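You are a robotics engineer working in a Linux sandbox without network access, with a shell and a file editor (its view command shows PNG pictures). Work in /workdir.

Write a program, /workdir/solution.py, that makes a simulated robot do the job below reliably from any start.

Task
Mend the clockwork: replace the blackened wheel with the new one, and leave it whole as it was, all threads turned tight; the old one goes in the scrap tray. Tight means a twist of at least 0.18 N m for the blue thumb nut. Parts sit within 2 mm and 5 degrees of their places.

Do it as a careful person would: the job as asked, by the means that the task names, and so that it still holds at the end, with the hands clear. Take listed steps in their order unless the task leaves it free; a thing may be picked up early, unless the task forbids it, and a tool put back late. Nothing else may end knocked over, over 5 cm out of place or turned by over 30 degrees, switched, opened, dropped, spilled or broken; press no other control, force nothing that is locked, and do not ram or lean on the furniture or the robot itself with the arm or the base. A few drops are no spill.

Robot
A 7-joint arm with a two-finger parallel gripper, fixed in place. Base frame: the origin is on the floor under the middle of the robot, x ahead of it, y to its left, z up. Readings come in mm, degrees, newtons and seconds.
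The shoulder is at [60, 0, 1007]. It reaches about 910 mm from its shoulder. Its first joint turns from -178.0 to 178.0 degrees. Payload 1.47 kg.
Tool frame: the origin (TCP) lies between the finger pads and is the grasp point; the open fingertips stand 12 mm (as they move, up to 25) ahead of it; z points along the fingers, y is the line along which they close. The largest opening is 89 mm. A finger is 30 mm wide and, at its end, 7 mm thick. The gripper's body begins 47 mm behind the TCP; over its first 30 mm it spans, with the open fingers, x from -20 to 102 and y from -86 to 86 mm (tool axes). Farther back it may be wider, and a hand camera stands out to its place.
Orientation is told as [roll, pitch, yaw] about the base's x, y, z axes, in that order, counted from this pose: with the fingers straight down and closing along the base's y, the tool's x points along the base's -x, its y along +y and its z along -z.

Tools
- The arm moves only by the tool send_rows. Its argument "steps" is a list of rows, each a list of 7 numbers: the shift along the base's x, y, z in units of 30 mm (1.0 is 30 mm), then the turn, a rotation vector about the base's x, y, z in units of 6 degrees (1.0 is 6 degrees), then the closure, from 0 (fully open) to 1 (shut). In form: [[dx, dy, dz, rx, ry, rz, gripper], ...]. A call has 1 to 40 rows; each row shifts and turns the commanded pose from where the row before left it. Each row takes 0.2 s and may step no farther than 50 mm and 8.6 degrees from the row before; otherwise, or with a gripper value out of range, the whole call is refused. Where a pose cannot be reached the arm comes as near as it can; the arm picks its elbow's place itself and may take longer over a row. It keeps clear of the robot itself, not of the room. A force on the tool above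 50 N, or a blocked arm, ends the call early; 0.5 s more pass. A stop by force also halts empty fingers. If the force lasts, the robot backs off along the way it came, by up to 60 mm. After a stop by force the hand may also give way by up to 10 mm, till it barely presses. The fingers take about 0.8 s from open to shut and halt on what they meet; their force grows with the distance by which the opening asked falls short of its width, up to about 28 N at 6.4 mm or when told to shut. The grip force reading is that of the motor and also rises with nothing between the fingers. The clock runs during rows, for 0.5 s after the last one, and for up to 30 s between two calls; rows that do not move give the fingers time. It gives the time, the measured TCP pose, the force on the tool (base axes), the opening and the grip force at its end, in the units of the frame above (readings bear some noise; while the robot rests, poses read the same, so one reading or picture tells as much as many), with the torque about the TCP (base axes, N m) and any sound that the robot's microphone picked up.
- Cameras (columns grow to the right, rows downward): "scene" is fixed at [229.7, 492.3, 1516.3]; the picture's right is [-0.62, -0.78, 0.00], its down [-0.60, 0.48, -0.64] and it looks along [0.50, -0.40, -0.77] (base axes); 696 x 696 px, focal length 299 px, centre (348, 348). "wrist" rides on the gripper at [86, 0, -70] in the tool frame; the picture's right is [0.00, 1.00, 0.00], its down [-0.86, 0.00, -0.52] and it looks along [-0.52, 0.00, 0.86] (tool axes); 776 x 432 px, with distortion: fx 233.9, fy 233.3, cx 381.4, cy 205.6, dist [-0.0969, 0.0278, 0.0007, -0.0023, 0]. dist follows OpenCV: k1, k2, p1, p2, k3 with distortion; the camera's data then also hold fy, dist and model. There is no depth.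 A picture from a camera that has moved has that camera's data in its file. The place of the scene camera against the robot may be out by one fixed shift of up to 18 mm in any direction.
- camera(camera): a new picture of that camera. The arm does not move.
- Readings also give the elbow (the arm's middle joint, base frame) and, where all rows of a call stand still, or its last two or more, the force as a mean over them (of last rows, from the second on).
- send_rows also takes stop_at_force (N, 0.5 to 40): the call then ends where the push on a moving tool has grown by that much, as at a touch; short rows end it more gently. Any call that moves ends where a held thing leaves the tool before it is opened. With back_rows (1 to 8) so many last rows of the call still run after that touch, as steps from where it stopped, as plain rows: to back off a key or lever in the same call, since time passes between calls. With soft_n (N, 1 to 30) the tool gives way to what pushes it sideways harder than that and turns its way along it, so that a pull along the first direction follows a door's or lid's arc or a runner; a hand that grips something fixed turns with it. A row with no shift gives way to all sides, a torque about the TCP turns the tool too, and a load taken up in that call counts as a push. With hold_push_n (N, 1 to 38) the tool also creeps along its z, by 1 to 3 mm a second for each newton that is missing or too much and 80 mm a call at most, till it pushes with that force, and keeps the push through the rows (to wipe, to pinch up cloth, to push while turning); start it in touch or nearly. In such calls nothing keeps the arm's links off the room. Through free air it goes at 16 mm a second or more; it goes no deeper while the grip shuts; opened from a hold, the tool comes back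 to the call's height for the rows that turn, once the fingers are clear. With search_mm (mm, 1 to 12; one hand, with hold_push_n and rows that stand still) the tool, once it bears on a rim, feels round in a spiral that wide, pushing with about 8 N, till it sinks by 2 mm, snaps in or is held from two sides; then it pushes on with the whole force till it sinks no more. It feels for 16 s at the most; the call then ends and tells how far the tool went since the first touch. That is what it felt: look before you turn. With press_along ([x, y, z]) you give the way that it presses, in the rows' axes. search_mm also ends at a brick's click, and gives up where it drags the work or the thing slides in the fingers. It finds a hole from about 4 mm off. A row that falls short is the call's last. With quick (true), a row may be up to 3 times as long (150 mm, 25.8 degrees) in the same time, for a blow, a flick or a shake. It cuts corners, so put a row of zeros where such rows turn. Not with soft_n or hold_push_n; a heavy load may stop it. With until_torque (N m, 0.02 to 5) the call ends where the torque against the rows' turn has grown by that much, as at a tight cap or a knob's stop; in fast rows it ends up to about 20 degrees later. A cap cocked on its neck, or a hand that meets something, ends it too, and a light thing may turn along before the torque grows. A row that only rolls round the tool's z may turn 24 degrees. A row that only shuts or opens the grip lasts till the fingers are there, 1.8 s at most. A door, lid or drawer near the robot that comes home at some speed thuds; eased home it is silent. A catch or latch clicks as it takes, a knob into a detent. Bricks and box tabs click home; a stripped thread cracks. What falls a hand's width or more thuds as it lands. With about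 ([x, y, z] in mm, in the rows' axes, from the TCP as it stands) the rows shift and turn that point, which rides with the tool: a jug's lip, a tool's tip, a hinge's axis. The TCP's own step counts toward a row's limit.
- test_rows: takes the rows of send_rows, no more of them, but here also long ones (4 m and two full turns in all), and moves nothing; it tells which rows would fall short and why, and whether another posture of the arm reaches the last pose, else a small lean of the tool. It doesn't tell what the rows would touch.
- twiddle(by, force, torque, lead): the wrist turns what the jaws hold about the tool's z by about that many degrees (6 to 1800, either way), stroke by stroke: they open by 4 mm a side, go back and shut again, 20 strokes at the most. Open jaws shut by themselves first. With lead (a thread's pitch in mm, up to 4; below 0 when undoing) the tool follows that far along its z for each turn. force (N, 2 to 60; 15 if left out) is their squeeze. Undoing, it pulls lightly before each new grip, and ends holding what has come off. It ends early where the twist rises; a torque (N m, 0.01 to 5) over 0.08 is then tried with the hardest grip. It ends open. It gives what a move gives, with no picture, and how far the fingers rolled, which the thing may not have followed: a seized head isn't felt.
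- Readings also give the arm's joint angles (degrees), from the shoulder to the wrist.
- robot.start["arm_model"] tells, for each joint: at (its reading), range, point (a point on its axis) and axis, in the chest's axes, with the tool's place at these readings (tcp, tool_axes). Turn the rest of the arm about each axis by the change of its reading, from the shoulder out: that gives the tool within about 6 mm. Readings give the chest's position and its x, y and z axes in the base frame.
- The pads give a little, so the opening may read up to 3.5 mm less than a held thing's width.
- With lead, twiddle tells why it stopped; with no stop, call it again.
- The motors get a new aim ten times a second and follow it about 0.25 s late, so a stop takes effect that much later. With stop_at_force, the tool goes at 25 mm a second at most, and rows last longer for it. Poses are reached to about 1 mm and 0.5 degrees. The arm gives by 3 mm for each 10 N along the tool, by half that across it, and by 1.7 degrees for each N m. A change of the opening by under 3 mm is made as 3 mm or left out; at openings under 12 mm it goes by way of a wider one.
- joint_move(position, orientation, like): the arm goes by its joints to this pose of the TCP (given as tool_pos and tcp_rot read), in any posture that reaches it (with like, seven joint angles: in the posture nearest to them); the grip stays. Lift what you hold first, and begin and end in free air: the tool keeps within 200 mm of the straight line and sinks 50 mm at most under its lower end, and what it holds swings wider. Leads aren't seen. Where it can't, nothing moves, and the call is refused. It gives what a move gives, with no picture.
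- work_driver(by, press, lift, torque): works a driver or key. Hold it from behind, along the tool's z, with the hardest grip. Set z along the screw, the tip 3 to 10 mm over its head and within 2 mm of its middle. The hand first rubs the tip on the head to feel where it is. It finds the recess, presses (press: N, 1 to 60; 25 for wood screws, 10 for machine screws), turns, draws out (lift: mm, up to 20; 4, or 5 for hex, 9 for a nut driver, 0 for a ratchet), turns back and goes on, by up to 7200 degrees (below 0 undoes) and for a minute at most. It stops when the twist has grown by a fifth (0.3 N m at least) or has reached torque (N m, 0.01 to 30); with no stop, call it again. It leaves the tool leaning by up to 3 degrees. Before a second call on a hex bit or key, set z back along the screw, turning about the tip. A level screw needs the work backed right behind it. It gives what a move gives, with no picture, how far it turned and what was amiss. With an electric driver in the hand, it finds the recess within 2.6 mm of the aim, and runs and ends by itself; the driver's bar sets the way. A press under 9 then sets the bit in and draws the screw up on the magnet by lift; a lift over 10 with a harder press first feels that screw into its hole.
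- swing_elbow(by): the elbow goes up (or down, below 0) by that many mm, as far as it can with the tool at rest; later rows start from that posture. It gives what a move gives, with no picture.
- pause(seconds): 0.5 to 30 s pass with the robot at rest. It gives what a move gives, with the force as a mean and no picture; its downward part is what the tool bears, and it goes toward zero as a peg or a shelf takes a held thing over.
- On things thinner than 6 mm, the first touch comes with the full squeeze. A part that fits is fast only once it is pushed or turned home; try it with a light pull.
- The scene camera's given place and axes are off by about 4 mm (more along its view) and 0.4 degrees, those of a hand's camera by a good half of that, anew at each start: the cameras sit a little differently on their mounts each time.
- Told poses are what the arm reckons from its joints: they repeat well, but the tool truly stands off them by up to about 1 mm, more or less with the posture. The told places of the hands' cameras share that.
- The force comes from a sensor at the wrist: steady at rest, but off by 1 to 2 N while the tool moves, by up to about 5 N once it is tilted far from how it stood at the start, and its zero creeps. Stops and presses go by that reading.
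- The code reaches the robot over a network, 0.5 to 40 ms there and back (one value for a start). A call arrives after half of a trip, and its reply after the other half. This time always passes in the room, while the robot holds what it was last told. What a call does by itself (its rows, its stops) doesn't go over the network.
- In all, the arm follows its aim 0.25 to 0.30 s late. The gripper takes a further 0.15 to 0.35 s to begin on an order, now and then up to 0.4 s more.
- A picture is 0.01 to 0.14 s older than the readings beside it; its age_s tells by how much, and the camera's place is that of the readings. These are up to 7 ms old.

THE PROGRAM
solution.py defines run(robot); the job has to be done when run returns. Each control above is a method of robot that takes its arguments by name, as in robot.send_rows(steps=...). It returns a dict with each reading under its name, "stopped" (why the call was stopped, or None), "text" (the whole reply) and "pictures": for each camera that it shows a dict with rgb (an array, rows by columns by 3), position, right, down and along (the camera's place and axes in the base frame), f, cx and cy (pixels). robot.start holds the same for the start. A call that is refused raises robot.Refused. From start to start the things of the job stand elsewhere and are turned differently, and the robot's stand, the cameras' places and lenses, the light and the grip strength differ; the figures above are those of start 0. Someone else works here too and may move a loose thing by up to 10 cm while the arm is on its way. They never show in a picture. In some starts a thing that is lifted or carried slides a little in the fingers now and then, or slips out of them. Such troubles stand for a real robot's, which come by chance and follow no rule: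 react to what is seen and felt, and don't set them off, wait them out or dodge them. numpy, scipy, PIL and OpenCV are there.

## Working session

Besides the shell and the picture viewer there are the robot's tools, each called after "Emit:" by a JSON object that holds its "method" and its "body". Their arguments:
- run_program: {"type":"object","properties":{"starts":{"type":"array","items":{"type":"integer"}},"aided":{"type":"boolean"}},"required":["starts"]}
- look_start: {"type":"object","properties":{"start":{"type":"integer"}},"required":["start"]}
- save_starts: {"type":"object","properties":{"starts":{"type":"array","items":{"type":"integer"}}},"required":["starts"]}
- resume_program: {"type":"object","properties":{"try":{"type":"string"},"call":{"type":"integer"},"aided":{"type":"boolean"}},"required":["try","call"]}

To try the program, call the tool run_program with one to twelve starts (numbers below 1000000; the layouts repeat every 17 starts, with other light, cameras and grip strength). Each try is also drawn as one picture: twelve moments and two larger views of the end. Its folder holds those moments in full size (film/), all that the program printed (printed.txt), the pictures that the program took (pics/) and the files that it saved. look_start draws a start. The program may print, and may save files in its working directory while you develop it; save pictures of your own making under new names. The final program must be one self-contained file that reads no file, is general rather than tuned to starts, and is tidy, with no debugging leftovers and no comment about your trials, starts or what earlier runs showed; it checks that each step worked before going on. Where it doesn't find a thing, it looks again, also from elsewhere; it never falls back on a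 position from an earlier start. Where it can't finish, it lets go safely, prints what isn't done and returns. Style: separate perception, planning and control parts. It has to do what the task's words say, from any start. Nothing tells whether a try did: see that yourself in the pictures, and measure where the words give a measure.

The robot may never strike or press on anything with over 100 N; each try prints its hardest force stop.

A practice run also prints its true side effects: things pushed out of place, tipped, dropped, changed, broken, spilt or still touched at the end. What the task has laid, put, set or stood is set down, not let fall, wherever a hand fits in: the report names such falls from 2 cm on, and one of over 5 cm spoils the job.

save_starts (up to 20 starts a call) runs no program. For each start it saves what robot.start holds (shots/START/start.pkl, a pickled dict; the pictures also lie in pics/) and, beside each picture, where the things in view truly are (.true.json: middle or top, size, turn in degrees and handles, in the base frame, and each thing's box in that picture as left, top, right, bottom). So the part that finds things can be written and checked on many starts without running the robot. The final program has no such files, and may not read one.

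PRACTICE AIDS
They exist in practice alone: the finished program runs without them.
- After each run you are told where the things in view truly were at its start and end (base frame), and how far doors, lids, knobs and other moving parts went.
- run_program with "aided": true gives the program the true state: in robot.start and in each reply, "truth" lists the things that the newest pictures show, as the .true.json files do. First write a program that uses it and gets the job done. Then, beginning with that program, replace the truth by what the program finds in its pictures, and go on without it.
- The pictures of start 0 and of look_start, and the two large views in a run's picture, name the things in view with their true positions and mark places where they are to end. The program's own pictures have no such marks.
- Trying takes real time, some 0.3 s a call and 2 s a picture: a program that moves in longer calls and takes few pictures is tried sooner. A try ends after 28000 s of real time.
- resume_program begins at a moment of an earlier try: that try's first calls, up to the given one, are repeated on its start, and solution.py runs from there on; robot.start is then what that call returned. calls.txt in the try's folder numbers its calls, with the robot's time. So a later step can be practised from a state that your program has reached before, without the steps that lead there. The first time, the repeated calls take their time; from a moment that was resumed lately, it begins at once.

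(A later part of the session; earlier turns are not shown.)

```bash
cd /workdir && cat dev/src/d_vision.py dev/src/e_search.py
```

```text
# ======================================================================================
# Perception
# ======================================================================================

class View:
    """A wrist picture, with the camera's data and the hand's state when it was taken.

    `mount` is the correction to the camera's told place: a shift and a turn in its own axes.
    The array is shared by all views, so that a calibration serves the older ones too.
    """

    def __init__(self, picture, tool, opening, mount):
        self.rgb, self.tool, self.mount = picture["rgb"], tool, mount
        self.hand = hand_shape(opening)
        axes = np.stack([picture[key] for key in ("right", "down", "along")], 1)
        self.told = pose_of(picture["position"], Rotation.from_matrix(axes).as_matrix())
        self.focal = np.array([picture["f"], picture.get("fy", picture["f"])])
        self.middle = np.array([picture["cx"], picture["cy"]])
        self.distortion = [float(k) for k in picture.get("dist", [0] * 5)]
        self.fields = {}

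    def camera(self, extra=np.zeros(6)):
        mount = self.mount + extra
        return self.told @ pose_of(mount[:3], turn(mount[3:]))

    @property
    def eye(self):
        return self.camera()[:3, 3]

    def pixels(self, points, extra=np.zeros(6)):
        """Where points of the base frame appear; those behind the camera land far outside."""
        back = inverse(self.camera(extra)).astype(points.dtype)
        x, y, depth = np.moveaxis(apply(back, points), -1, 0)
        x, y = x / np.maximum(depth, 1), y / np.maximum(depth, 1)
        square = np.minimum(x * x + y * y, 6)
        k1, k2, p1, p2, k3 = self.distortion
        scale = 1 + square * (k1 + square * (k2 + square * k3))
        bent = np.stack([x * scale + 2 * p1 * x * y + p2 * (square + 2 * x * x),
                         y * scale + 2 * p2 * x * y + p1 * (square + 2 * y * y)], -1)
        return np.where(depth[..., None] > 1, bent * self.focal + self.middle, -1e3).astype(np.float32)

    def sees(self, points):
        """Which points are in the picture and not behind the hand."""
        pixels, back = self.pixels(points), inverse(self.tool)
        inside = np.all((pixels > 4) & (pixels < np.array(self.rgb.shape[1::-1]) - 5), axis=1)
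        return inside & ~hidden(self.hand, apply(back, points), apply(back, self.eye))

    def covered(self, clouds):
        """The pixels on or next to convex bodies, each given by its corners."""
        mask = np.zeros(self.rgb.shape[:2], np.uint8)
        for pixels in map(self.pixels, clouds):
            if pixels.min() > -999:
                cv2.fillConvexPoly(mask, cv2.convexHull(pixels.astype(np.int32)), 1)
        return cv2.dilate(mask, np.ones((5, 5), np.uint8)) > 0

    @cached_property
    def clear(self):
        """The pixels that the hand leaves free."""
        before_camera = [np.maximum(box.corners(), [-np.inf, -np.inf, -62]) for box in self.hand]
        return np.uint8(~self.covered([apply(self.tool, corners) for corners in before_camera]))

    def gradients(self, blur):
        image = cv2.GaussianBlur(self.rgb.astype(np.float32), (0, 0), blur)
        return [cv2.Sobel(image, cv2.CV_32F, *order, scale=1 / 8) for order in ((1, 0), (0, 1))]

    @cached_property
    def slopes(self):
        """The three colours' gradients along the columns and along the rows."""
        return self.gradients(0.7)

    def grain(self, spread):
        """The direction of edges as a doubled angle, its length near 1 on any clear edge."""
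        if spread not in self.fields:
            across, down = self.gradients(1.0)
            xx, yy, xy = (np.sum(a * b, 2) for a, b in ((across, across), (down, down), (across, down)))
            light = cv2.GaussianBlur(self.rgb.max(2).astype(np.float32), (0, 0), 3)
            floor = (1.5 + light / 50) ** 2
            field = np.dstack([xx - yy, 2 * xy]) / (xx + yy + floor)[..., None]
            self.fields[spread] = cv2.GaussianBlur(field * self.clear[..., None], (0, 0), spread)
        return self.fields[spread]

    def edges(self, solids, pose, others=(), detail=ALL, whole=False):
        """The visible edge points of a thing, their pixels and their normals in the picture.

        `others` are (solids, pose) that may hide it; `whole` keeps what the hand or the border cuts off.
        """
        points, tangents = outline(solids, pose, self.eye, detail)
        keep = np.full(len(points), True) if whole else self.sees(points)
        for other_solids, other_pose in others:
            back = inverse(other_pose)
            keep &= ~hidden(other_solids, apply(back, points), apply(back, self.eye))
        points, tangents = points[keep], tangents[keep]
        pixels = self.pixels(points)
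        along = self.pixels(points + tangents) - pixels
        along /= np.linalg.norm(along, axis=1, keepdims=True) + 1e-9
        return points, pixels, np.stack([-along[:, 1], along[:, 0]], 1)


def sample(image, pixels):
    """Image values at pixels that are given as rows x columns x 2."""
    return cv2.remap(image, np.ascontiguousarray(pixels, np.float32), None, cv2.INTER_LINEAR)


def edge_offsets(view, pixels, normals, reach):
    """How far along its normal the best edge lies from each pixel, and how clear that edge is."""
    steps = np.arange(-reach - 0.5, reach + 0.75, 0.5)
    line = pixels[:, None] + steps[None, :, None] * normals[:, None]
    along = normals[:, None, ::-1] * [1, -1]
    across, down = view.slopes
    slope = sum(sample(across, line + side * along) * normals[:, None, :1]
                + sample(down, line + side * along) * normals[:, None, 1:]
                for side in (-2, -1, 0, 1, 2)) / 5
    strength = np.linalg.norm(slope, axis=2)
    before, here, after = strength[:, :-2], strength[:, 1:-1], strength[:, 2:]
    merit = np.where((here >= before) & (here > after), here, 0) * np.exp(-(steps[1:-1] / reach) ** 2)
    best = np.arange(len(pixels)), merit.argmax(1)
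    bend = np.minimum(before[best] - 2 * here[best] + after[best], -1e-6)
    offsets = steps[1:-1][best[1]] + 0.25 * np.clip((before[best] - after[best]) / bend, -1, 1)
    return offsets, (merit[best] > 0) * here[best] ** 2 / (here[best] ** 2 + 16)


def nudged(pose, change):
    """A pose shifted and turned along its own axes."""
    return pose @ pose_of(change[:3], turn(change[3:]))


def fit(solids, pose, views, freedom, reaches, frame=None, others=(), detail=ALL, mount_freedom=(0,) * 6):
    """Moves a thing's pose until its edges lie on those of the pictures.

    `freedom` is the spread allowed along and about the axes of `frame`, by default the thing's own;
    0 holds it fast. With `mount_freedom` the camera's mount is corrected as well.
    """
    spread = np.concatenate([freedom, mount_freedom])
    free = np.flatnonzero(spread)
    frame = pose if frame is None else frame
    within, change = inverse(frame) @ pose, np.zeros(6)
    for reach in reaches:
        slopes, misses, weights = [], [], []
        for view in views:
            points, pixels, normals = view.edges(solids, pose, others, detail)
            if len(points) < 5:
                continue
            local = apply(inverse(nudged(frame, change)), points)
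            moves = [view.pixels(apply(nudged(frame, change + step[:6]), local), step[6:]) - pixels
                     for step in 0.2 * np.eye(12)[free]]
            offsets, clarity = edge_offsets(view, pixels, normals, reach)
            slopes.append(np.stack([np.sum(move * normals, 1) / 0.2 for move in moves], 1))
            misses.append(offsets)
            weights.append(clarity)
        if not slopes:
            break
        slopes, misses, weights = (np.concatenate(part) for part in (slopes, misses, weights))
        so_far = np.concatenate([change, views[0].mount])[free]
        stiffness, step = np.diag(spread[free] ** -2.0), np.zeros(len(free))
        for _ in range(6):
            trust = weights / (1 + ((misses - slopes @ step) / (0.3 * reach)) ** 2) ** 2
            step = np.linalg.solve(slopes.T @ (trust[:, None] * slopes) + stiffness,
                                   slopes.T @ (trust * misses) - stiffness @ so_far)
        update = np.zeros(12)
        update[free] = step
        change += update[:6]
        views[0].mount += update[6:]
        pose = nudged(frame, change) @ within
    return pose


def ballot(normals):
    """Normals as doubled angles, weighted so that no one direction of edge outvotes the others."""
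    doubled = np.stack([normals[:, 0] ** 2 - normals[:, 1] ** 2, 2 * normals[:, 0] * normals[:, 1]], 1)
    crowding = np.mean(np.exp(3 * (doubled @ doubled.T - 1)), 1)
    weights = 1 / np.maximum(crowding, 0.15)
    return doubled * (weights / weights.mean())[:, None]


def match(solids, pose, views, others=(), blur=0.6):
    """How well the pictures bear out a pose: near 0 for chance, near 1 if all edges are there."""
    votes = [np.zeros(10)]
    for view in views:
        points, pixels, normals = view.edges(solids, pose, others)
        if len(points):
            votes.append(np.sum(sample(view.grain(blur), pixels[None])[0] * ballot(normals), 1))
    return float(np.concatenate(votes).mean())


def resting_poses(thing, levels=(0,), upright_only=False):
    """The ways in which a thing may lie at these heights over the bench, above the base's origin."""
    poses = []
    for (tilt, lift), level in product(thing.rests[:1 if upright_only else None], levels):
        period = 360 if tilt else thing.period * (thing.period > 90)
        for yaw in np.arange(0, max(period, 1), 20 if thing.radius < 40 else 6):
            poses.append(pose_of((0, 0, BENCH + level + lift), turn(yaw * UP) @ turn((0, tilt, 0))))
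    return poses


def scan(solids, poses, views, centre, radius, step, count):
    """The best few placings of the poses on a grid round a centre, by their sketched edges."""
    tiles = int(np.ceil(2 * radius / (32 * step)))
    side = 2 * radius / tiles
    ticks = np.arange(step / 2, side, step) - side / 2
    shifts = np.array([(x, y, 0) for x in ticks for y in ticks], np.float32)
    found = []
    for column, row in product(np.arange(tiles) - (tiles - 1) / 2, repeat=2):
        middle = np.array([centre[0] + column * side, centre[1] + row * side, 0])
        placed = [shifted(pose, middle) for pose in poses]
        ground = shifts + placed[0][:3, 3]
        cover, scores = np.zeros(len(shifts)), np.zeros((len(poses), len(shifts)))
        for view in views:
            seen = view.sees(ground) if radius > 20 else True
            if not np.any(seen):
                continue
            cover += seen
            depth = np.linalg.norm(ground.mean(0) - view.eye)
            field = view.grain(max(0.6, round(0.8 * step * view.focal[0] / depth) / 2))
            for score, pose in zip(scores, placed):
                points, _, normals = view.edges(solids, pose, detail=OUTLINE, whole=True)
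                pick = np.linspace(0, len(points) - 1, min(len(points), 60)).astype(int)
                pixels = view.pixels(shifts[:, None] + points[pick].astype(np.float32))
                score += seen * np.einsum("ijk,jk->i", sample(field, pixels), ballot(normals[pick])) / len(pick)
        scores /= cover + 0.3
        for index in np.argsort(-scores.max(0))[:20 * count]:
            best = scores[:, index].argmax()
            found.append((scores[best, index], shifted(placed[best], shifts[index])))
    chosen = []
    for score, pose in sorted(found, key=lambda item: -item[0]):
        if score > 0 and all(np.linalg.norm(pose[:2, 3] - other[:2, 3]) > 2.5 * step for other in chosen):
            chosen.append(pose)
            if len(chosen) == count:
                break
    return chosen


def refine(thing, pose, views, freedom, axes=None, others=()):
    """Fits a thing from a rough pose and gives the score and the pose.

    `freedom` is the spread along x, y and z and about x and y, in the thing's own axes or in `axes`.
    """
    is_wheel, spin = 0 < thing.period < 90, 5 * (thing.period > 0)
    frame = pose_of(thing.middle(pose), pose[:3, :3] if axes is None else axes)
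    if is_wheel:
        rough = fit(thing.solids, pose, views, [*freedom, 0], (5, 4, 3), frame, others, OUTLINE)
        pose = max((nudged(rough, [0, 0, 0, 0, 0, angle]) for angle in range(0, thing.period, 8)),
                   key=lambda spun: match(thing.solids, spun, views, others, blur=1.5))
    else:
        pose = fit(thing.solids, pose, views, [*freedom, spin], (5, 4, 3), frame, others)
    pose = fit(thing.solids, pose, views, [*freedom, spin], (3, 2, 2), frame, others)
    return match(thing.solids, pose, views, others), pose


def best_of(findings):
    """The (score, pose) with the highest score."""
    return max(findings, key=lambda finding: finding[0], default=(0.0, None))


def colour_at(view, points):
    """The median colour of a picture at those of the points that it shows, or None."""
    points = points[view.sees(points)]
    if len(points) < 5:
        return None
    return np.median(sample(view.rgb, view.pixels(points)[None])[0], 0)


def has_its_colour(thing, pose, views):
    """Whether a thing at this pose has its tint in at least one view; glare is not judged."""
    if thing.tint is None:
        return True
    colours = [colour_at(view, apply(pose, thing.painted)) for view in views]
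    shares = [colour[1:] / max(colour[0], 1) for colour in colours if colour is not None and colour.max() < 235]
    low, high = np.transpose(thing.tint)
    return not shares or any(np.all((low <= share) & (share <= high)) for share in shares)


def search(thing, views, centre, radius, levels=(0,), count=6, upright_only=False):
    """The scores and poses at which a loose thing may lie round a centre, the likeliest first."""
    if not isinstance(thing, Part):
        step, freedom = 7, [7, 7, 0, 0, 0]
    elif thing.radius > 40:
        step, freedom = 4, [6, 6, 2, 2, 2]
    else:
        step, freedom = 3, [4, 4, 4, 8, 8]
    rough = scan(thing.solids, resting_poses(thing, levels, upright_only), views, centre, radius, step, count)
    found = [refine(thing, pose, views, freedom) for pose in rough]
    return sorted((item for item in found if has_its_colour(thing, item[1], views)), key=lambda item: -item[0])


def calibrate(pose, views):
    """Fits the whole clockwork together with the camera's mount."""
    solids = clockwork(True).solids
    pose = fit(solids, pose, views, [8, 8, 0, 0, 0, 4], (9, 7, 5, 4, 3, 2, 2, 2), mount_freedom=[2.5] * 3 + [0.3] * 3)
    return match(solids, pose, views), pose


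def track_clock(scene, views):
    """Fits the clockwork near the place where it was last seen."""
    clock, others = scene.clock, scene.screens(scene.clock)
    flat = flat_pose(*clock.pose[:2, 3], BENCH, heading(clock.pose[:, 0]))
    pose = fit(clock.solids, flat, views, [3, 3, 0.7, 0, 0, 2], (6, 4, 3, 2, 2), others=others)
    return match(clock.solids, pose, views, others), pose


def on_its_pin(scene, part, views):
    """Fits a part that is on its pin or stud, at any height."""
    others = [(thing.solids, thing.pose) for thing in scene.things(part, scene.tray)
              if thing is scene.clock or thing.mounted]
    return best_of(refine(part, shifted(scene.seat_of(part), rise * UP), views, [0.15, 0.15, 3, 0, 0], others=others)
                   for rise in np.arange(0, 15, 3.5))


def confirm(scene, thing, view):
    """Fits a loose thing near the place where it was last seen."""
    if not isinstance(thing, Part):
        freedom = [7, 7, 0, 0, 0]
    elif tilt_of(thing.pose) < 4:
        freedom = [3, 3, 0.5, 0.5, 0.5]
    else:
        freedom = [1.5, 1.5, 1.5, 1, 1]
    return refine(thing, thing.pose, [view], freedom, others=scene.screens(thing))


def in_hand(part, view):
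    """Fits a held part, which may have slid or swung between the pads."""
    axes = view.tool[:3, :3]
    pads = view.tool @ pose_of((0, 0, fingertips(part.width) - 5))

    def attempt(depth, swing):
        start = nudged(pads, [0, 0, depth, 0, swing, 0]) @ inverse(pads) @ part.pose
        return refine(part, start, [view], [1, 1.5, 3, 0, 1.5], axes)

    score, pose = best_of(attempt(depth, 0) for depth in (0, 3.5, 7))
    swung = best_of(attempt(2, swing) for swing in (-15, -6, 6, 15))
    if swung[0] > score + 0.06:
        score, pose = swung
    for _ in range(2):
        frame = pose_of(part.middle(pose), axes)
        pose = fit(part.solids, pose, [view], [1.5, 1.5, 2.5, 0, 1, 3 * (part.period > 0)], (2, 2, 1.5), frame,
                   detail=SHARP)
    return score, pose


def hsv(rgb):
    return cv2.cvtColor(np.float32(rgb), cv2.COLOR_RGB2HSV)


def keep_large(mask, area):
    """The connected patches of a mask that have at least so many cells."""
    _, labels, stats, _ = cv2.connectedComponentsWithStats(mask.astype(np.uint8), connectivity=4)
    return (stats[:, cv2.CC_STAT_AREA] >= area)[labels] & (labels > 0)


class BenchMap:
    """A top view of the bench.

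    `inland` is each cell's distance behind the front edge. `fixed` is the height that the hand has to
    allow for what is neither bare wood nor a thing of the job: wide patches may be tall, the rest is low.
    """

    CELL, HALF = 4.0, 1100.0
    CLUTTER, TALL = 45.0, 230.0

    def __init__(self, views, scene):
        ticks = np.arange(-self.HALF, self.HALF, self.CELL)
        self.points = np.dstack([*np.meshgrid(ticks, ticks), np.full((len(ticks),) * 2, BENCH)])
        ring = circle(*apply(scene.clock.pose, [0, 30, 0]), 150)[0]
        colours = [colour for view in views if (colour := colour_at(view, ring)) is not None]
        wood = hsv([[np.median(colours, 0)]])[0, 0]
        votes, voters, glares, screens = np.sum([self.vote(view, wood, scene) for view in views], 0)
        bare = keep_large((votes > 0) & (votes >= 0.5 * voters), 1500)
        self.inland = self.behind_front_edge(bare)
        footprints = self.draw([(thing, thing.pose) for thing in scene.things()]) > 0
        known = self.grown(footprints, 16) | self.grown((voters == 0) & (screens > 0), 24)
        taken = keep_large(~bare & ~known, 10) & (self.inland > 8)
        doubtful = taken & ~((voters == 0) & (glares > 0))
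        tall = self.grown(cv2.morphologyEx(doubtful.astype(np.uint8), cv2.MORPH_OPEN, self.disc(44)), 20)
        self.fixed = np.maximum(taken * self.CLUTTER, (tall & taken) * self.TALL).astype(np.float32)

    def vote(self, view, wood, scene):
        """The cells that a view shows as bare wood, can judge, loses in glare and has behind known things."""
        hue, saturation, value = cv2.split(hsv(cv2.GaussianBlur(view.rgb, (0, 0), 1.0)))
        slope = np.sqrt(sum(np.sum(part ** 2, 2) for part in view.gradients(1.0)))
        even = slope < 3 + value / 45
        like_wood = even & (np.abs(wrapped(hue - wood[0])) < 10) & (saturation > 0.7 * wood[1])
        glare = even & ~like_wood & (value > wood[2])
        screen = view.covered(apply(thing.pose, solid.corners()) for thing in scene.things() for solid in thing.solids)
        pixels = view.pixels(self.points)
        steep = np.linalg.norm((self.points - view.eye)[..., :2], axis=2) < 1.7 * (view.eye[2] - BENCH)
        judged, dazzled, screened = (steep & (sample(view.clear & mask, pixels) > 0)
                                     for mask in (~glare & ~screen, glare, screen))
        shown = (judged & (sample(like_wood.astype(np.uint8), pixels) > 0)).astype(np.uint8)
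        return keep_large(cv2.morphologyEx(shown, cv2.MORPH_OPEN, self.disc(8)), 500), judged, dazzled, screened

    def behind_front_edge(self, bare):
        """The front edge is the line, facing the robot, that most of the bare wood's border lies on."""
        places = self.points[bare]
        normals = [direction(angle) for angle in np.arange(-90, 90, 0.5)]
        normal = max(normals, key=lambda normal: np.sum(places @ normal < np.percentile(places @ normal, 0.3) + 10))
        return self.points @ normal - np.percentile(places @ normal, 0.3)

    def disc(self, radius):
        size = 2 * int(round(radius / self.CELL)) + 1
        return cv2.getStructuringElement(cv2.MORPH_ELLIPSE, (size, size))

    def grown(self, mask, radius):
        return cv2.dilate(mask.astype(np.uint8), self.disc(radius)) > 0

    def cells(self, points):
        """The columns and rows under points of the base frame."""
        cells = np.round((np.asarray(points)[..., :2] + self.HALF) / self.CELL).astype(np.int32)
        return np.clip(cells, 0, len(self.points) - 1)

    def read(self, grid, points):
        cells = self.cells(points)
        return grid[cells[..., 1], cells[..., 0]]

    def draw(self, placed):
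        """A height grid of things at given poses."""
        heights = np.zeros(self.points.shape[:2], np.float32)
        clouds = [apply(pose, solid.corners()) for thing, pose in placed for solid in thing.solids]
        for cloud in sorted(clouds, key=lambda cloud: cloud[:, 2].max()):
            cv2.fillConvexPoly(heights, cv2.convexHull(self.cells(cloud)), float(cloud[:, 2].max() - BENCH))
        return heights
```

```bash
cd /workdir && cat dev/src/f_plan.py dev/src/g_control.py
```

```text
# ======================================================================================
# Planning
# ======================================================================================

SHOULDER = np.array([60.0, 0.0, 1007.0])
WRIST_BEHIND_TCP = 247.0
REACH = 712.0
STROKE = 144.0
SAFE_HEIGHT = BENCH + CLOCK_TOP + 12
LOOK_HEIGHT = BENCH + 125
SWEEPS = ((8, 28, 48), (-4, 18, 38), (-52, -32, -12), (58, 78, 98))
LEAN_LIMITS = (-60.0, 28.0)


def tool_pose(position, yaw, lean=0.0):
    """The fingers point down; a lean above 0 lowers the camera's side of the hand."""
    return pose_of(position, turn(yaw * UP) @ turn((0, -lean, 0)) @ FINGERS_DOWN)


def bearing(position):
    return heading(position - SHOULDER)


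def attitude(tool):
    """A tool pose's lean, and its yaw counted so that the last joint's dead zone is never crossed."""
    yaw, ahead = heading(tool[:, 1]) - 90, bearing(tool[:3, 3])
    lean = np.degrees(np.arctan2(tool[:3, 2] @ direction(yaw), -tool[2, 2]))
    return ahead - (ahead - yaw - 4) % 360 - 4, lean


def overreach(tool):
    """By how much a pose lies beyond the arm's easy reach."""
    return max(0.0, np.linalg.norm(apply(tool, [0, 0, -WRIST_BEHIND_TCP]) - SHOULDER) - REACH)


def within_reach(tool):
    """The pose, drawn towards the robot as far as the reach asks."""
    while overreach(tool) > 0:
        tool = shifted(tool, -5 * direction(bearing(tool[:3, 3])))
    return tool


def awkwardness(tool):
    """A cost that keeps the camera on the robot's left, and the last joint off its limits."""
    behind = bearing(tool[:3, 3]) - attitude(tool)[0]
    return 0.02 * abs(behind - 70) + 0.1 * max(0, behind - 165) + 1000 * (not 8 <= behind <= 340)


def path(start, goal, step, turn_step=7.5):
    """Poses along a straight line, the hand turning evenly on the way."""
    first, last = (np.array([*pose[:3, 3], *attitude(pose)]) for pose in (start, goal))
    span = last - first
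    count = int(np.ceil(max(np.linalg.norm(span[:3]) / step, np.linalg.norm(span[3:]) / turn_step, 1)))
    return [tool_pose(state[:3], *state[3:]) for state in np.linspace(first, last, count + 1)[1:]]


def stroke_yaws(position):
    """The yaws between which the wrist turns a nut, clockwise end first."""
    return bearing(position) - 15 - STROKE, bearing(position) - 15


def views_round(centre, yaw):
    """Tool poses that show a spot from the front and from both sides."""
    back, side = direction(yaw), direction(yaw + 90)
    return [within_reach(tool_pose([*(centre + offset)[:2], LOOK_HEIGHT], yaw))
            for offset in (70 * back - 90 * side, -20 * back, 70 * back + 90 * side)]


def calibration_views(clock):
    """Tool poses over the clockwork that differ widely in yaw."""
    over = [*clock.pose[:2, 3], LOOK_HEIGHT]
    return [within_reach(tool_pose(over, bearing(over) - behind)) for behind in (150, 85, 20)]


def survey_views(bearings):
    """High tool poses, with the camera looking steeply down on the bench."""
    return [tool_pose([*(SHOULDER + 540 * direction(angle))[:2], BENCH + 290], angle - 180, -15) for angle in bearings]


def surveyed_area(bearings):
    """The centre and the radius of what a survey shows well."""
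    return SHOULDER + 560 * direction(np.mean(bearings)), 400


def grasp(part, pose, yaw, lean=0.0):
    """The tool pose that takes a part by its neck.

    Where the part stands aslant to the fingers, a corner of the pads goes to the foot of the neck.
    """
    tool = tool_pose((0, 0, 0), yaw, lean)
    slant = pose[:3, 2] @ tool[:3, 0]
    from_corner = min(PAD_HALF_WIDTH, 0.35 * (part.height - part.neck) / max(abs(slant), 1e-6))
    on_tips = [-np.sign(slant) * (PAD_HALF_WIDTH - from_corner), 0, fingertips(part.width)]
    return shifted(tool, apply(pose, [0, 0, part.neck + from_corner * abs(slant)]) - apply(tool, on_tips))


def poised(part, tool):
    """The pose from which a grasp is begun, with the fingertips a little over the part."""
    lowest = apply(tool, hand_points(round(part.opening)))[:, 2].min()
    return shifted(tool, (part.corners(part.pose)[:, 2].max() + 10 - lowest) * UP)


def slant_of(held):
    """By how much a held part's axis leans from the fingers' line towards the camera."""
    return np.degrees(np.arctan2(held[0, 2], -held[2, 2]))


def placing(held, position, yaw):
    """The tool pose that holds a part upright with its origin at a position."""
    slant = slant_of(held)
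    tool = tool_pose((0, 0, 0), yaw, -slant if abs(slant) > 1 else 0.0)
    return shifted(tool, position - apply(tool, held[:3, 3]))


def is_square(held):
    """Whether a part is held well enough to be fitted."""
    return abs(slant_of(held)) < 6 and abs(held[0, 3]) < 5


def upright_hold(part):
    """The pose in the tool frame of a part that was taken squarely."""
    return inverse(grasp(part, np.eye(4), 0))


class Planner:
    """Chooses grasps, places and ways that keep the hand clear of all that the scene holds."""

    def __init__(self, scene):
        self.scene, self.spots = scene, {}
        self.bench = self.tall = None

    def take_map(self, bench):
        self.bench, self.tall = bench, bench.grown(bench.fixed >= bench.TALL, 8) * bench.TALL

    def heights(self, *but):
        drawn = self.bench.draw([(thing, thing.pose) for thing in self.scene.things(*but)])
        return cv2.dilate(np.maximum(drawn, self.bench.fixed), self.bench.disc(4))

    def clash(self, tool, opening, heights):
        """How deep the hand would be in the obstacles of a height grid."""
        points = apply(tool, hand_points(round(opening)))
        return np.maximum(self.bench.read(heights, points) + BENCH - points[:, 2], 0).sum() / 20

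    def cost(self, tool, opening, heights=None):
        low = 0 if heights is None else self.clash(tool, opening, heights)
        return low + 5 * self.clash(tool, opening, self.tall) + 20 * overreach(tool) + awkwardness(tool)

    def yaws(self, part, pose):
        return heading(pose[:, 0]) + np.arange(0, 360, 180 if part is self.scene.bridge else 15)

    def grasps(self, part):
        """Tool poses that take a loose part, the best first."""
        heights, tilt = self.heights(part), tilt_of(part.pose)
        if tilt < 4:
            options = [(3 * bool(lean) + 0.3 * abs(lean), grasp(part, part.pose, yaw, lean))
                       for yaw in self.yaws(part, part.pose) for lean in (0, -12, 12, -24, 24)]
        else:
            options = []
            along = heading(part.pose[:, 0 if part is self.scene.bridge else 2])
            for yaw in (along, along + 180):
                slope = np.degrees(np.arctan2(-part.pose[:3, 2] @ direction(yaw), part.pose[2, 2]))
                for lean in (slope, *np.arange(LEAN_LIMITS[0], LEAN_LIMITS[1] + 1, 4)):
                    if all(LEAN_LIMITS[0] <= angle <= LEAN_LIMITS[1] for angle in (lean, lean - slope)):
                        options.append((0.3 * abs(slope - lean), grasp(part, part.pose, yaw, lean)))
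        options.sort(key=lambda item: item[0] + self.cost(item[1], part.opening, heights))
        return [tool for _, tool in options]

    def regrasp(self, part, tool):
        """A grasp like the given one, for the part as it was last seen."""
        yaw, lean = attitude(tool)
        if part is self.scene.bridge:
            yaw += wrapped(heading(part.pose[:, 0]) - yaw, 180)
        return grasp(part, part.pose, yaw, lean)

    def yaw_at_seat(self, part):
        """The yaw for working at a part's seat: along the row of pins, or as near to that as may be."""
        seat = self.scene.seat_of(part)
        if part in self.scene.nuts:
            return stroke_yaws(seat[:3, 3])[1]
        along = heading(seat[:, 0])
        return min(self.yaws(part, seat), key=lambda yaw: self.cost(grasp(part, seat, yaw), part.opening)
                   + 0.05 * abs(wrapped(yaw - along, 180)))

    def look_round(self, centre):
        """Three tool poses that show a spot from different sides."""
        options = [views_round(centre, bearing(centre) - behind) for behind in range(30, 170, 20)]
        return min(options, key=lambda tools: sum(self.cost(tool, FULLY_OPEN) for tool in tools))

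    def route(self, start, goal, opening):
        """Waypoints to a goal at its height: straight, or turning before, after or nearer the robot."""
        turned_first = tool_pose(start[:3, 3], *attitude(goal))
        turned_last = tool_pose(goal[:3, 3], *attitude(start))
        inward = [shifted(pose, -120 * direction(bearing(pose[:3, 3]))) for pose in (start, goal)]

        def cost(stops):
            poses = [pose for a, b in zip([start] + stops, stops) for pose in path(a, b, 25, 15)]
            worst = max(self.clash(pose, opening, self.tall) for pose in poses)
            return 5 * worst + len(stops) + 1000 * any(awkwardness(pose) > 500 for pose in stops[:-1])

        return min(([goal], [turned_first, goal], [turned_last, goal], [*inward, goal]), key=cost)

    def set_down(self, part, held, spot, heights):
        """The cost and the tool pose for setting a held part down on a spot."""
        tools = [placing(held, spot[:3, 3], yaw) for yaw in self.yaws(part, spot)]
        return min(((self.cost(tool, part.opening, heights), tool) for tool in tools), key=lambda item: item[0])

    def reserve(self, part, held):
        """Picks, keeps and gives a bare spot for a part: roomy, well in from the edge, near the clockwork."""
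        bench, heights = self.bench, self.heights(part)
        heights = np.maximum(heights, bench.draw([item for item in self.spots.items() if item[0] is not part]))
        free = (heights == 0) & (bench.inland > 10)
        room = cv2.distanceTransform(free.astype(np.uint8), cv2.DIST_L2, 5) * bench.CELL
        places = bench.points[::2, ::2][room[::2, ::2] > 24]
        radius = np.linalg.norm((places - SHOULDER)[:, :2], axis=1)
        places = places[(radius > 330) & (radius < 690)]
        options = []
        for yaw in range(0, 180, 10) if part is self.scene.bridge else [0]:
            length, need = (76, 22) if part is self.scene.bridge else (0, max(part.radius + 12, 32))
            spine = places[:, None] + np.linspace(-length, length, 9)[:, None] * direction(yaw)
            spare, inland = bench.read(room, spine).min(1) - need, bench.read(bench.inland, spine).min(1)
            cost = (np.linalg.norm(places - self.scene.clock.pose[:3, 3], axis=1) / 10 + 10 * np.maximum(-spare, 0)
                    + np.maximum(16 - spare, 0) + 0.5 * np.maximum(90 - inland, 0))
            options += [(cost[index], flat_pose(*places[index], yaw)) for index in np.argsort(cost)[:300:4]]
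        options = sorted(options, key=lambda item: item[0])[:80]
        _, spot = min(options, key=lambda item: item[0] + 3 * self.set_down(part, held, item[1], heights)[0])
        self.spots[part] = spot
        return spot

    def block(self, spot, radius):
        """Marks a spot that turned out not to be bare."""
        near = np.linalg.norm(self.bench.points - spot[:3, 3], axis=2) < radius
        self.bench.fixed[near] = np.maximum(self.bench.fixed[near], self.bench.CLUTTER)

    def hindrance(self, clock_pose, margin):
        """How badly reach and tall things hinder the turning of the nuts, with the clockwork at a pose."""
        total = 0.0
        for nut in self.scene.nuts:
            seat = clock_pose @ pose_of(nut.seat)
            tools = [grasp(nut, seat, yaw) for yaw in np.linspace(*stroke_yaws(seat[:3, 3]), 9)]
            total += max(self.clash(tool, nut.opening + 2 * margin, self.tall) for tool in tools)
            total += overreach(shifted(tools[0], 25 * UP + margin * direction(bearing(seat[:3, 3]))))
        return total

    def working_place(self):
        """Where the clockwork should stand for the work: where it is, or the least slide away."""
        clock, bench = self.scene.clock, self.bench
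        if self.hindrance(clock.pose, 0) == 0:
            return clock.pose
        mounted = [part for part in self.scene.parts if part.mounted]
        blocked = bench.grown(self.heights(clock, *mounted) > 0, 4) | (bench.inland < 0)
        plate = clock.solids[0]
        footprint = np.array(list(product(*map(np.linspace, plate.low, plate.high, (20, 15, 1)))))
        standing = bench.read(blocked, apply(clock.pose, footprint)).sum()

        def slid(move, share=1.0):
            return shifted(nudged(clock.pose, [0, 0, 0, 0, 0, share * move[2]]), [share * move[0], share * move[1], 0])

        def effort(move):
            bumps = max(bench.read(blocked, apply(slid(move, share), footprint)).sum() for share in (0.3, 0.6, 1))
            return np.hypot(*move[:2]) + 1.5 * abs(move[2]) + 25 * max(bumps - standing, 0)

        moves = sorted((effort(move), move) for move in product(range(-96, 97, 8), range(-96, 97, 8), (-12, 0, 12)))
        best = (np.inf, None)
        for cost, move in moves:
            if cost >= best[0]:
                break
            best = min(best, (cost + 10 * self.hindrance(slid(move), 10), move))
        return slid(best[1])


# ======================================================================================
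# Control
# ======================================================================================

class Setback(Exception):
    """A step did not work; it may be tried again."""


class Unfinished(Exception):
    """The job cannot be carried further."""


class Arm:
    """The robot's controls in terms of poses; it notices when a held part is gone."""

    def __init__(self, robot):
        self.robot, self.mount = robot, np.zeros(6)
        self.closure, self.load, self.held = 0.0, None, None
        self.note(robot.start)

    def note(self, reading):
        self.opening, self.twist, stopped = reading["opening"], reading["ft_torque"][2], reading.get("stopped")
        rotation = Rotation.from_euler("xyz", reading["tcp_rot"], degrees=True).as_matrix()
        self.pose = pose_of(reading["tool_pos"], rotation @ FINGERS_DOWN)
        if self.load:
            self.load.pose = self.pose @ self.held
            if self.opening < self.load.width - 4 or "left the tool" in (stopped or ""):
                part, self.load = self.load, None
                raise Setback(f"the {part.name} slipped out of the fingers")
        return stopped

    def call(self, control, **arguments):
        """Runs a control and gives the reason if it was stopped."""
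        try:
            return self.note(control(**arguments))
        except self.robot.Refused as refusal:
            raise Setback(f"a move was refused: {refusal}") from refusal

    def row(self, shift=(0, 0, 0), rotation=(0, 0, 0)):
        return [float(value) for value in (*np.divide(shift, 30), *np.divide(rotation, 6), self.closure)]

    def rows(self, poses, share=1.0):
        turns = (Rotation.from_matrix(b[:3, :3] @ a[:3, :3].T).as_rotvec(degrees=True)
                 for a, b in zip([self.pose] + poses, poses))
        shifts = np.diff([pose[:3, 3] for pose in [self.pose] + poses], axis=0)
        return [self.row(share * shift, share * rotation) for shift, rotation in zip(shifts, turns)]

    def send(self, rows, **options):
        for first in range(0, len(rows), 40):
            stopped = self.call(self.robot.send_rows, steps=rows[first:first + 40], **options)
            if stopped:
                return stopped
        return None

    def move(self, goal, step=40.0):
        stopped = self.send(self.rows(path(self.pose, goal, step)))
        if np.linalg.norm(self.pose[:3, 3] - goal[:3, 3]) > 8:
            raise Setback(f"a move fell short ({stopped or 'out of reach'})")

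    def feel(self, goal, force, step=1.5):
        """Moves gently until the push has grown by a force; tells whether it did."""
        return bool(self.send(self.rows(path(self.pose, goal, step, step)), stop_at_force=force))

    def feel_for_hole(self):
        self.send([self.row()] * 10, hold_push_n=8, search_mm=3)

    def settle(self, goal, tolerance=0.4):
        """Takes out what a move has left of the way to a goal."""
        for _ in range(5):
            miss = inverse(goal) @ self.pose
            askew = np.degrees(Rotation.from_matrix(miss[:3, :3]).magnitude())
            if max(np.hypot(*miss[:2, 3]), abs(miss[2, 3]) / 2, askew) < tolerance:
                break
            self.send(self.rows(path(self.pose, goal, 10), 0.8))

    def roll(self, angle, rise=0.0, step=24.0, **options):
        """Turns the hand about the upright; tells whether that was stopped."""
        count = max(1, int(np.ceil(abs(angle) / step)))
        return bool(self.send([self.row(rise / count * UP, angle / count * UP)] * count, **options))

    def jump(self, goal):
        """Goes through free air by the joints, into a posture with the elbow up."""
        ahead, (yaw, _) = bearing(goal[:3, 3]), attitude(goal)
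        angles = Rotation.from_matrix(goal[:3, :3] @ FINGERS_DOWN).as_euler("xyz", degrees=True)
        self.call(self.robot.joint_move, position=goal[:3, 3].tolist(), orientation=angles.tolist(),
                  like=[float(ahead), 20, 0, 80, 0, 80, float(ahead - yaw - 180)])

    def can_reach(self, goals):
        poses = [pose for a, b in zip([self.pose] + goals, goals) for pose in path(a, b, 60, 20)]
        return "would fall short" not in self.robot.test_rows(steps=self.rows(poses)[:40])

    def open(self, width):
        self.closure, self.load = 1 - width / FULLY_OPEN, None
        if abs(self.opening - width) > 2:
            self.send([self.row()])

    def shut(self, part):
        """Shuts the fingers, and checks that they hold something as wide as the part."""
        self.closure = 1.0
        self.send([self.row()])
        if abs(self.opening - part.width) > 2.5:
            self.open(max(part.opening, self.opening + 4))
            raise Setback(f"the fingers missed the {part.name}")

    def hold(self, part, pose):
        """From now on the part, at this pose, rides with the tool."""
        self.load, self.held, part.pose = part, inverse(self.pose) @ pose, pose

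    def wait(self, seconds):
        self.call(self.robot.pause, seconds=seconds)

    def look(self):
        picture = self.robot.camera(camera="wrist")["pictures"]["wrist"]
        return View(picture, self.pose, self.opening, self.mount)


class Pilot:
    """Takes the hand from place to place: up, across above the clockwork's height, and gently down."""

    def __init__(self, arm, planner):
        self.arm, self.planner = arm, planner

    def aloft(self, pose, *other_poses):
        """A pose raised so that the hand and its load clear the clockwork, in any of these attitudes."""
        points = hand_points(round(self.arm.opening))
        if self.arm.load:
            points = np.concatenate([points, self.arm.load.corners(self.arm.held)])
        level = SAFE_HEIGHT - min((points @ other[2, :3]).min() for other in (pose, *other_poses))
        return within_reach(shifted(pose, max(level - pose[2, 3], 0) * UP))

    def rise(self, *next_poses):
        if self.arm.closure == 1 and not self.arm.load:
            self.arm.open(self.arm.opening + 14)
        goal = self.aloft(self.arm.pose, *next_poses)
        if goal[2, 3] > self.arm.pose[2, 3] + 3 and self.arm.feel(goal, 12, 5):
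            raise Setback("the hand is caught on something")

    def travel(self, goal):
        self.rise(goal)
        for stop in self.planner.route(self.arm.pose, self.aloft(goal, self.arm.pose), self.arm.opening):
            self.arm.move(stop)

    def approach(self, goal):
        self.travel(goal)
        if self.arm.feel(goal, 6, 5):
            raise Setback("something is in the hand's way")

    def can_take(self, tool):
        return self.arm.can_reach([self.aloft(self.arm.pose, tool), self.aloft(tool, self.arm.pose), tool])

    def open(self, width):
        """Changes the opening of the empty hand, clear of everything."""
        self.rise()
        self.arm.open(width)

    def grip(self, part, tool):
        """Comes straight down round a part and shuts the fingers."""
        arm = self.arm
        arm.settle(shifted(tool, (arm.pose[2, 3] - tool[2, 3]) * UP), 0.9)
        if arm.feel(tool, 4, 4) and arm.pose[2, 3] > tool[2, 3] + 2:
            raise Setback(f"the fingers met something on their way to the {part.name}")
        arm.settle(tool)
        arm.shut(part)
        arm.hold(part, arm.pose @ inverse(tool) @ part.pose)
```

```bash
cd /workdir && cat dev/src/h_job.py
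```

```text
# ======================================================================================
# The job
# ======================================================================================

LIKELY, SURE = 0.27, 0.38
TIGHT, FIRM, SNUG = 0.18, 0.26, 0.08
TRIES = 6


class Lookout:
    """Takes the camera to where it can answer a question, and keeps the scene up to date."""

    def __init__(self, scene, planner, pilot):
        self.scene, self.planner, self.pilot, self.arm = scene, planner, pilot, pilot.arm

    def views_from(self, tools):
        if not self.arm.load:
            self.pilot.open(FULLY_OPEN)
        views = []
        for tool in tools:
            self.pilot.travel(tool)
            views.append(self.arm.look())
        return views

    def survey(self):
        """Finds the clockwork, calibrates the camera on it, maps the bench and finds the rest."""
        scene, arm, views = self.scene, self.arm, []
        for bearings in SWEEPS:
            tools = survey_views(bearings)
            arm.jump(tools[0])
            for tool in tools:
                arm.move(tool)
                views.append(arm.look())
            area = surveyed_area(bearings)
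            score, pose = best_of(search(clockwork(True), views[-3:], *area, count=3))
            if score > SURE:
                break
        else:
            raise Unfinished("the clockwork cannot be found")
        scene.put_clock(pose)
        self.planner.take_map(BenchMap(views, scene))
        close = self.views_from(calibration_views(scene.clock))
        score, pose = calibrate(pose, close)
        if score < SURE:
            arm.mount[:] = 0
            raise Setback("the clockwork is not where it was seen from afar")
        scene.put_clock(pose)
        for thing in (scene.tray, scene.new):
            score, pose = best_of(self.candidates(thing, views[-3:], *area, (0,)))
            thing.pose = pose if score > LIKELY else None
        self.find(scene.new)
        if scene.tray.pose is None:
            self.find(scene.tray)
        self.planner.take_map(BenchMap(views, scene))

    def candidates(self, thing, views, centre, radius, levels):
        """Where a thing may lie, leaving out the places of other parts."""
        rivals = [other.middle() for other in self.scene.things(thing, self.scene.clock, self.scene.tray)]
        found = search(thing, views, centre, radius, levels if isinstance(thing, Part) else (0,))
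        return [(score, pose) for score, pose in found if not isinstance(thing, Part)
                or all(np.linalg.norm(thing.middle(pose) - rival) > 10 for rival in rivals)]

    def find(self, thing):
        """Looks for a thing where it was last seen, and then over the whole bench."""
        if thing.pose is not None and self.look_near(thing, thing.middle()):
            return
        for bearings in SWEEPS:
            views = self.views_from(survey_views(bearings))
            for _, pose in self.candidates(thing, views, *surveyed_area(bearings), (0,))[:3]:
                if self.look_near(thing, thing.middle(pose)):
                    return
        raise Unfinished(f"the {thing.name} cannot be found")

    def look_near(self, thing, centre):
        """Looks round a place from three sides; tells whether the thing is there."""
        scene, is_part = self.scene, isinstance(thing, Part)
        for _ in range(3):
            views, levels, on_pin = self.views_from(self.planner.look_round(centre)), (0, 9), (0, None)
            if is_part and np.linalg.norm((centre - scene.clock.middle())[:2]) < 200:
                levels += (PLATE_TOP, PLATE_TOP + 12)
                if self.follow_clock(views) and scene.seat_is_free_for(thing):
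                    on_pin = on_its_pin(scene, thing, views)
            score, pose = best_of(self.candidates(thing, views, centre, 130, levels))
            mounted = on_pin[0] > max(LIKELY, score - 0.1) and has_its_colour(thing, on_pin[1], views)
            score, pose = on_pin if mounted else (score, pose)
            if score < LIKELY:
                return False
            offset, centre = thing.middle(pose) - centre, thing.middle(pose)
            if np.linalg.norm(offset[:2]) < 35:
                break
        if score < SURE and not mounted:
            return False
        if thing is scene.clock:
            scene.put_clock(pose)
        else:
            thing.pose, thing.mounted, thing.doubtful = pose, mounted, False
        return True

    def follow_clock(self, views):
        """Updates the clockwork's pose from close views; tells whether they show it."""
        score, pose = track_clock(self.scene, views)
        if score > 0.45:
            self.scene.put_clock(pose)
        return score > 0.45

    def check_clock(self):
        """Gives a view that shows the clockwork where it is thought to be."""
        view = self.arm.look()
        if not self.follow_clock([view]):
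            self.find(self.scene.clock)
            raise Setback("the clockwork has moved")
        return view

    def check(self, thing):
        """Looks from where the hand is, to see that a thing is where it is thought to be."""
        if thing.mounted:
            view = self.check_clock()
            score, pose = on_its_pin(self.scene, thing, [view])
        else:
            view = self.arm.look()
            score, pose = confirm(self.scene, thing, view)
        thing.doubtful = score < LIKELY or not has_its_colour(thing, pose, [view])
        if not thing.doubtful:
            thing.pose = pose
        return not thing.doubtful

    def make_sure_of(self, thing):
        if not self.check(thing):
            self.find(thing)

    def visit(self, thing):
        self.pilot.travel(self.planner.look_round(thing.middle())[1])
        self.make_sure_of(thing)

    def check_load(self, view):
        """Sees how the held part sits between the fingers."""
        score, pose = in_hand(self.arm.load, view)
        if score > 0.2:
            self.arm.hold(self.arm.load, pose)


class Job:
    """The steps of the repair. Each one starts from whatever state it finds, so it can be tried again."""

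    def __init__(self, robot):
        self.scene, self.arm = Scene(), Arm(robot)
        self.planner = Planner(self.scene)
        self.pilot = Pilot(self.arm, self.planner)
        self.lookout = Lookout(self.scene, self.planner, self.pilot)
        self.home = None

    def steps(self):
        """What is to be done, as (words, action, the part that it handles)."""
        scene = self.scene
        yield "find the things", self.lookout.survey, None
        yield "make room for the work", self.make_room, None
        for part in (*scene.nuts, scene.bridge, scene.silver, scene.copper):
            yield f"take off the {part.name}", self.park, part
        yield "put the blackened wheel in the scrap tray", self.scrap, scene.old
        for part in (scene.new, scene.copper, scene.silver, scene.bridge, *scene.nuts):
            yield f"fit the {part.name}", self.install, part
        yield "leave the clockwork in its place", self.put_back, None
        yield "see that the blackened wheel lies in the scrap tray", self.scrap, scene.old

    def persist(self, action, part):
        for _ in range(TRIES):
            try:
                if part and part.doubtful:
                    self.arm.wait(1)
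                    self.lookout.find(part)
                return action(part) if part else action()
            except Setback as setback:
                print(f"Setback: {setback}.")
                if part and self.arm.load is not part:
                    part.doubtful = True
        raise Unfinished("too many setbacks")

    def make_room(self):
        """Slides the clockwork to where both nuts can be turned, and keeps a spot for the long bridge."""
        goal = self.planner.working_place()
        if goal is not self.scene.clock.pose:
            self.home = self.scene.clock.pose if self.home is None else self.home
            self.slide_clock(goal)
        self.planner.reserve(self.scene.bridge, upright_hold(self.scene.bridge))

    def put_back(self):
        if self.home is not None:
            self.slide_clock(self.home)

    def slide_clock(self, goal):
        """Slides the whole clockwork over the bench by its bridge."""
        arm, scene = self.arm, self.scene
        self.grip_on_pin(scene.bridge)
        arm.load, grip = None, inverse(scene.clock.pose) @ arm.pose
        tool = goal @ grip
        arm.feel(shifted(tool, (arm.pose[2, 3] - tool[2, 3]) * UP), 30, 4)
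        arm.open(scene.bridge.opening)
        scene.put_clock(arm.pose @ inverse(grip))
        self.pilot.rise()
        self.lookout.check_clock()
        if np.linalg.norm(scene.clock.pose[:2, 3] - goal[:2, 3]) > 8:
            raise Setback("the clockwork did not slide all the way")

    def grip_on_pin(self, part):
        yaw = self.planner.yaw_at_seat(part)
        self.pilot.open(part.opening)
        tool = grasp(part, part.pose, yaw)
        self.pilot.approach(poised(part, tool))
        if not self.lookout.check(part):
            raise Setback(f"the {part.name} is not in its place")
        self.pilot.grip(part, self.planner.regrasp(part, tool))

    def fetch(self, part):
        """Gets a part into the hand, off the clockwork or from where it lies."""
        if self.arm.load is part:
            return
        if not part.mounted:
            self.pick_up(part)
            return
        self.grip_on_pin(part)
        if part in self.scene.nuts:
            self.unscrew(part)
        clear = part.entry - part.seat[2] - self.scene.rise_of(part) + 6
        if self.arm.feel(shifted(self.arm.pose, clear * UP), 12, 4):
            self.arm.open(part.opening)
            raise Setback(f"the {part.name} does not come off")
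        part.mounted = False

    def pick_up(self, part):
        self.pilot.open(part.opening)
        tool = next(filter(self.pilot.can_take, self.planner.grasps(part)[:12]), None)
        if tool is None:
            raise Setback(f"the {part.name} lies where the hand cannot take it")
        self.pilot.approach(poised(part, tool))
        if not self.lookout.check(part):
            raise Setback(f"the {part.name} is not where it was")
        self.pilot.grip(part, self.planner.regrasp(part, tool))

    def set_down(self, part, spot):
        """Stands the held part upright on a spot, by touch, and lets go."""
        arm = self.arm
        yaw, _ = attitude(self.planner.set_down(part, arm.held, spot, self.planner.heights(part))[1])
        self.pilot.approach(placing(arm.held, spot[:3, 3] + 30 * UP, yaw))
        self.lookout.check_load(arm.look())
        touched = (arm.feel(placing(arm.held, spot[:3, 3] + 10 * UP, yaw), 3, 4)
                   or arm.feel(placing(arm.held, spot[:3, 3] - 6 * UP, yaw), 2.5))
        if not (touched and self.is_down_to(spot[2, 3] + 2.5)):
            self.planner.block(spot, 25)
            raise Setback(f"the spot for the {part.name} is not clear")
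        arm.open(part.opening + 4)
        part.pose = flat_pose(*part.pose[:2, 3], spot[2, 3], heading(part.pose[:, 0]))
        arm.feel(poised(part, arm.pose), 8, 5)
        self.lookout.make_sure_of(part)

    def is_down_to(self, height):
        """Whether the held part has come down to a height, if only by sliding in the fingers."""
        if self.arm.load.pose[2, 3] > height:
            self.lookout.check_load(self.arm.look())
        return self.arm.load.pose[2, 3] <= height

    def park(self, part):
        self.fetch(part)
        self.set_down(part, self.planner.reserve(part, self.arm.held))
        del self.planner.spots[part]

    def scrap(self, wheel):
        """Sets a wheel down in the scrap tray, unless it is seen to lie there."""
        tray = self.scene.tray
        if self.arm.load is not wheel and self.scene.is_in_tray(wheel):
            self.lookout.visit(tray)
            self.lookout.make_sure_of(wheel)
            if self.scene.is_in_tray(wheel):
                return
        self.fetch(wheel)
        self.lookout.visit(tray)
        self.set_down(wheel, shifted(tray.pose, TRAY_FLOOR * UP))
        self.lookout.make_sure_of(tray)
        if not self.scene.is_in_tray(wheel):
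            raise Setback(f"the {wheel.name} is not in the scrap tray")

    def install(self, part):
        """Puts a part in its place, turns it tight if it is a nut, and sees that it sits right down."""
        arm, scene = self.arm, self.scene
        rest = THREAD_LENGTH if part in scene.nuts else 0.0
        if not scene.is_seated(part, rest):
            self.fetch(part)
            if not is_square(arm.held):
                self.park(part)
                self.fetch(part)
            self.insert(part, rest)
        elif part in scene.nuts:
            self.grip_on_pin(part)
        else:
            return
        if part in scene.nuts:
            self.screw_down(part)
        arm.open(part.opening)
        arm.feel(poised(part, arm.pose), 8, 5)
        if not (self.lookout.check(part) and scene.is_seated(part)):
            raise Setback(f"the {part.name} does not sit right down")

    def insert(self, part, rest):
        """Lowers the held part over its pin or stud until it is `rest` above its seat."""
        arm, scene, entry = self.arm, self.scene, part.entry - part.seat[2]
        yaw = self.planner.yaw_at_seat(part)

        def over_seat(rise):
            seat = scene.seat_of(part)
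            along = wrapped(heading(seat[:, 0]) - yaw, 180) if part is scene.bridge else 0.0
            return placing(arm.held, seat[:3, 3] + rise * UP, yaw + along)

        self.pilot.approach(over_seat(entry + 12))
        self.lookout.check_load(self.lookout.check_clock())
        if not is_square(arm.held):
            raise Setback(f"the {part.name} has turned in the fingers")
        arm.feel(over_seat(entry + 4), 4, 3)
        arm.settle(over_seat(entry + 4), 0.35)
        arm.feel(over_seat(rest - 3), 3)
        home = scene.seat_of(part)[2, 3] + rest + 1.5
        for _ in range(2):
            if self.is_down_to(home):
                break
            arm.feel_for_hole()
            if part.pose[2, 3] > home:
                arm.feel(shifted(arm.pose, (home - 4 - part.pose[2, 3]) * UP), 5)
        if not self.is_down_to(home):
            raise Setback(f"the {part.name} does not go on")
        part.mounted = True

    def regrip(self, nut, rise, yaw):
        """Lets go of a nut on its stud, winds the wrist to a yaw and takes the nut again."""
        arm = self.arm
        nut.pose = shifted(self.scene.seat_of(nut), rise * UP)
        arm.open(nut.opening)
        arm.roll(yaw - attitude(arm.pose)[0])
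        arm.settle(grasp(nut, nut.pose, yaw), 0.9)
        idle_twist = arm.twist
        arm.shut(nut)
        return idle_twist

    def unscrew(self, nut):
        """Undoes a nut stroke by stroke; near the end of its thread, light pulls tell when it is free."""
        arm, lead = self.arm, PITCH * STROKE / 360
        start, _ = stroke_yaws(nut.pose[:3, 3])
        for rise in np.arange(self.scene.rise_of(nut), 2 * THREAD_LENGTH + 2, lead):
            if rise > THREAD_LENGTH - 1:
                arm.hold(nut, nut.pose)
                low = arm.pose[2, 3]
                arm.feel(shifted(arm.pose, 9 * UP), 5, 3)
                if arm.pose[2, 3] > low + 7:
                    return
            self.regrip(nut, min(rise, THREAD_LENGTH + 2), start)
            arm.roll(STROKE, lead)
        arm.open(nut.opening)
        raise Setback(f"the {nut.name} does not come off its thread")

    def screw_down(self, nut):
        """Runs a nut down stroke by stroke, pressing lightly at first so that the thread takes."""
        arm, lead = self.arm, PITCH * STROKE / 360
        _, start = stroke_yaws(nut.pose[:3, 3])
        height = min(self.scene.rise_of(nut), THREAD_LENGTH)
        for stroke in range(24):
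            rise = max(height - stroke * lead, 0)
            self.regrip(nut, rise, start)
            if rise > THREAD_LENGTH - 1:
                arm.send([arm.row(-UP)])
            if arm.roll(-STROKE, -lead, until_torque=SNUG) and self.tighten(nut, rise, start):
                return
        arm.open(nut.opening)
        raise Setback(f"the {nut.name} does not get tight")

    def tighten(self, nut, rise, yaw):
        """Turns a nut in small steps until the twist is well over what counts as tight."""
        idle_twist, twists = self.regrip(nut, rise, yaw - 30), []
        while len(twists) < 30 and sum(twist >= FIRM for twist in twists) < 2:
            self.arm.roll(-3, step=1.5)
            twists.append(self.arm.twist - idle_twist)
            if len(twists) >= 8 and max(twists[-8:]) < SNUG:
                return False
        print(f"The {nut.name} took a twist of {max(twists):.2f} N m.")
        return sorted(twists)[-2] > TIGHT + 0.04

    def withdraw(self):
        """Sets down whatever is still held, and takes the hand up and away."""
        arm = self.arm
        for _ in range(TRIES):
            try:
                if arm.load and not arm.load.mounted:
                    self.park(arm.load)
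                arm.open(min(arm.opening + 12, FULLY_OPEN))
                if self.planner.bench:
                    self.pilot.travel(survey_views([bearing(arm.pose[:3, 3])])[0])
                return
            except (Setback, Unfinished) as trouble:
                print(f"Setback: {trouble}.")


def run(robot):
    job = Job(robot)
    steps = list(job.steps())
    try:
        while steps:
            job.persist(*steps[0][1:])
            steps.pop(0)
        print("The clockwork is mended, and the blackened wheel lies in the scrap tray.")
    except Unfinished as reason:
        print(f"Stopped: {reason}. Not done: {'; '.join(words for words, _, _ in steps)}.")
    job.withdraw()
```

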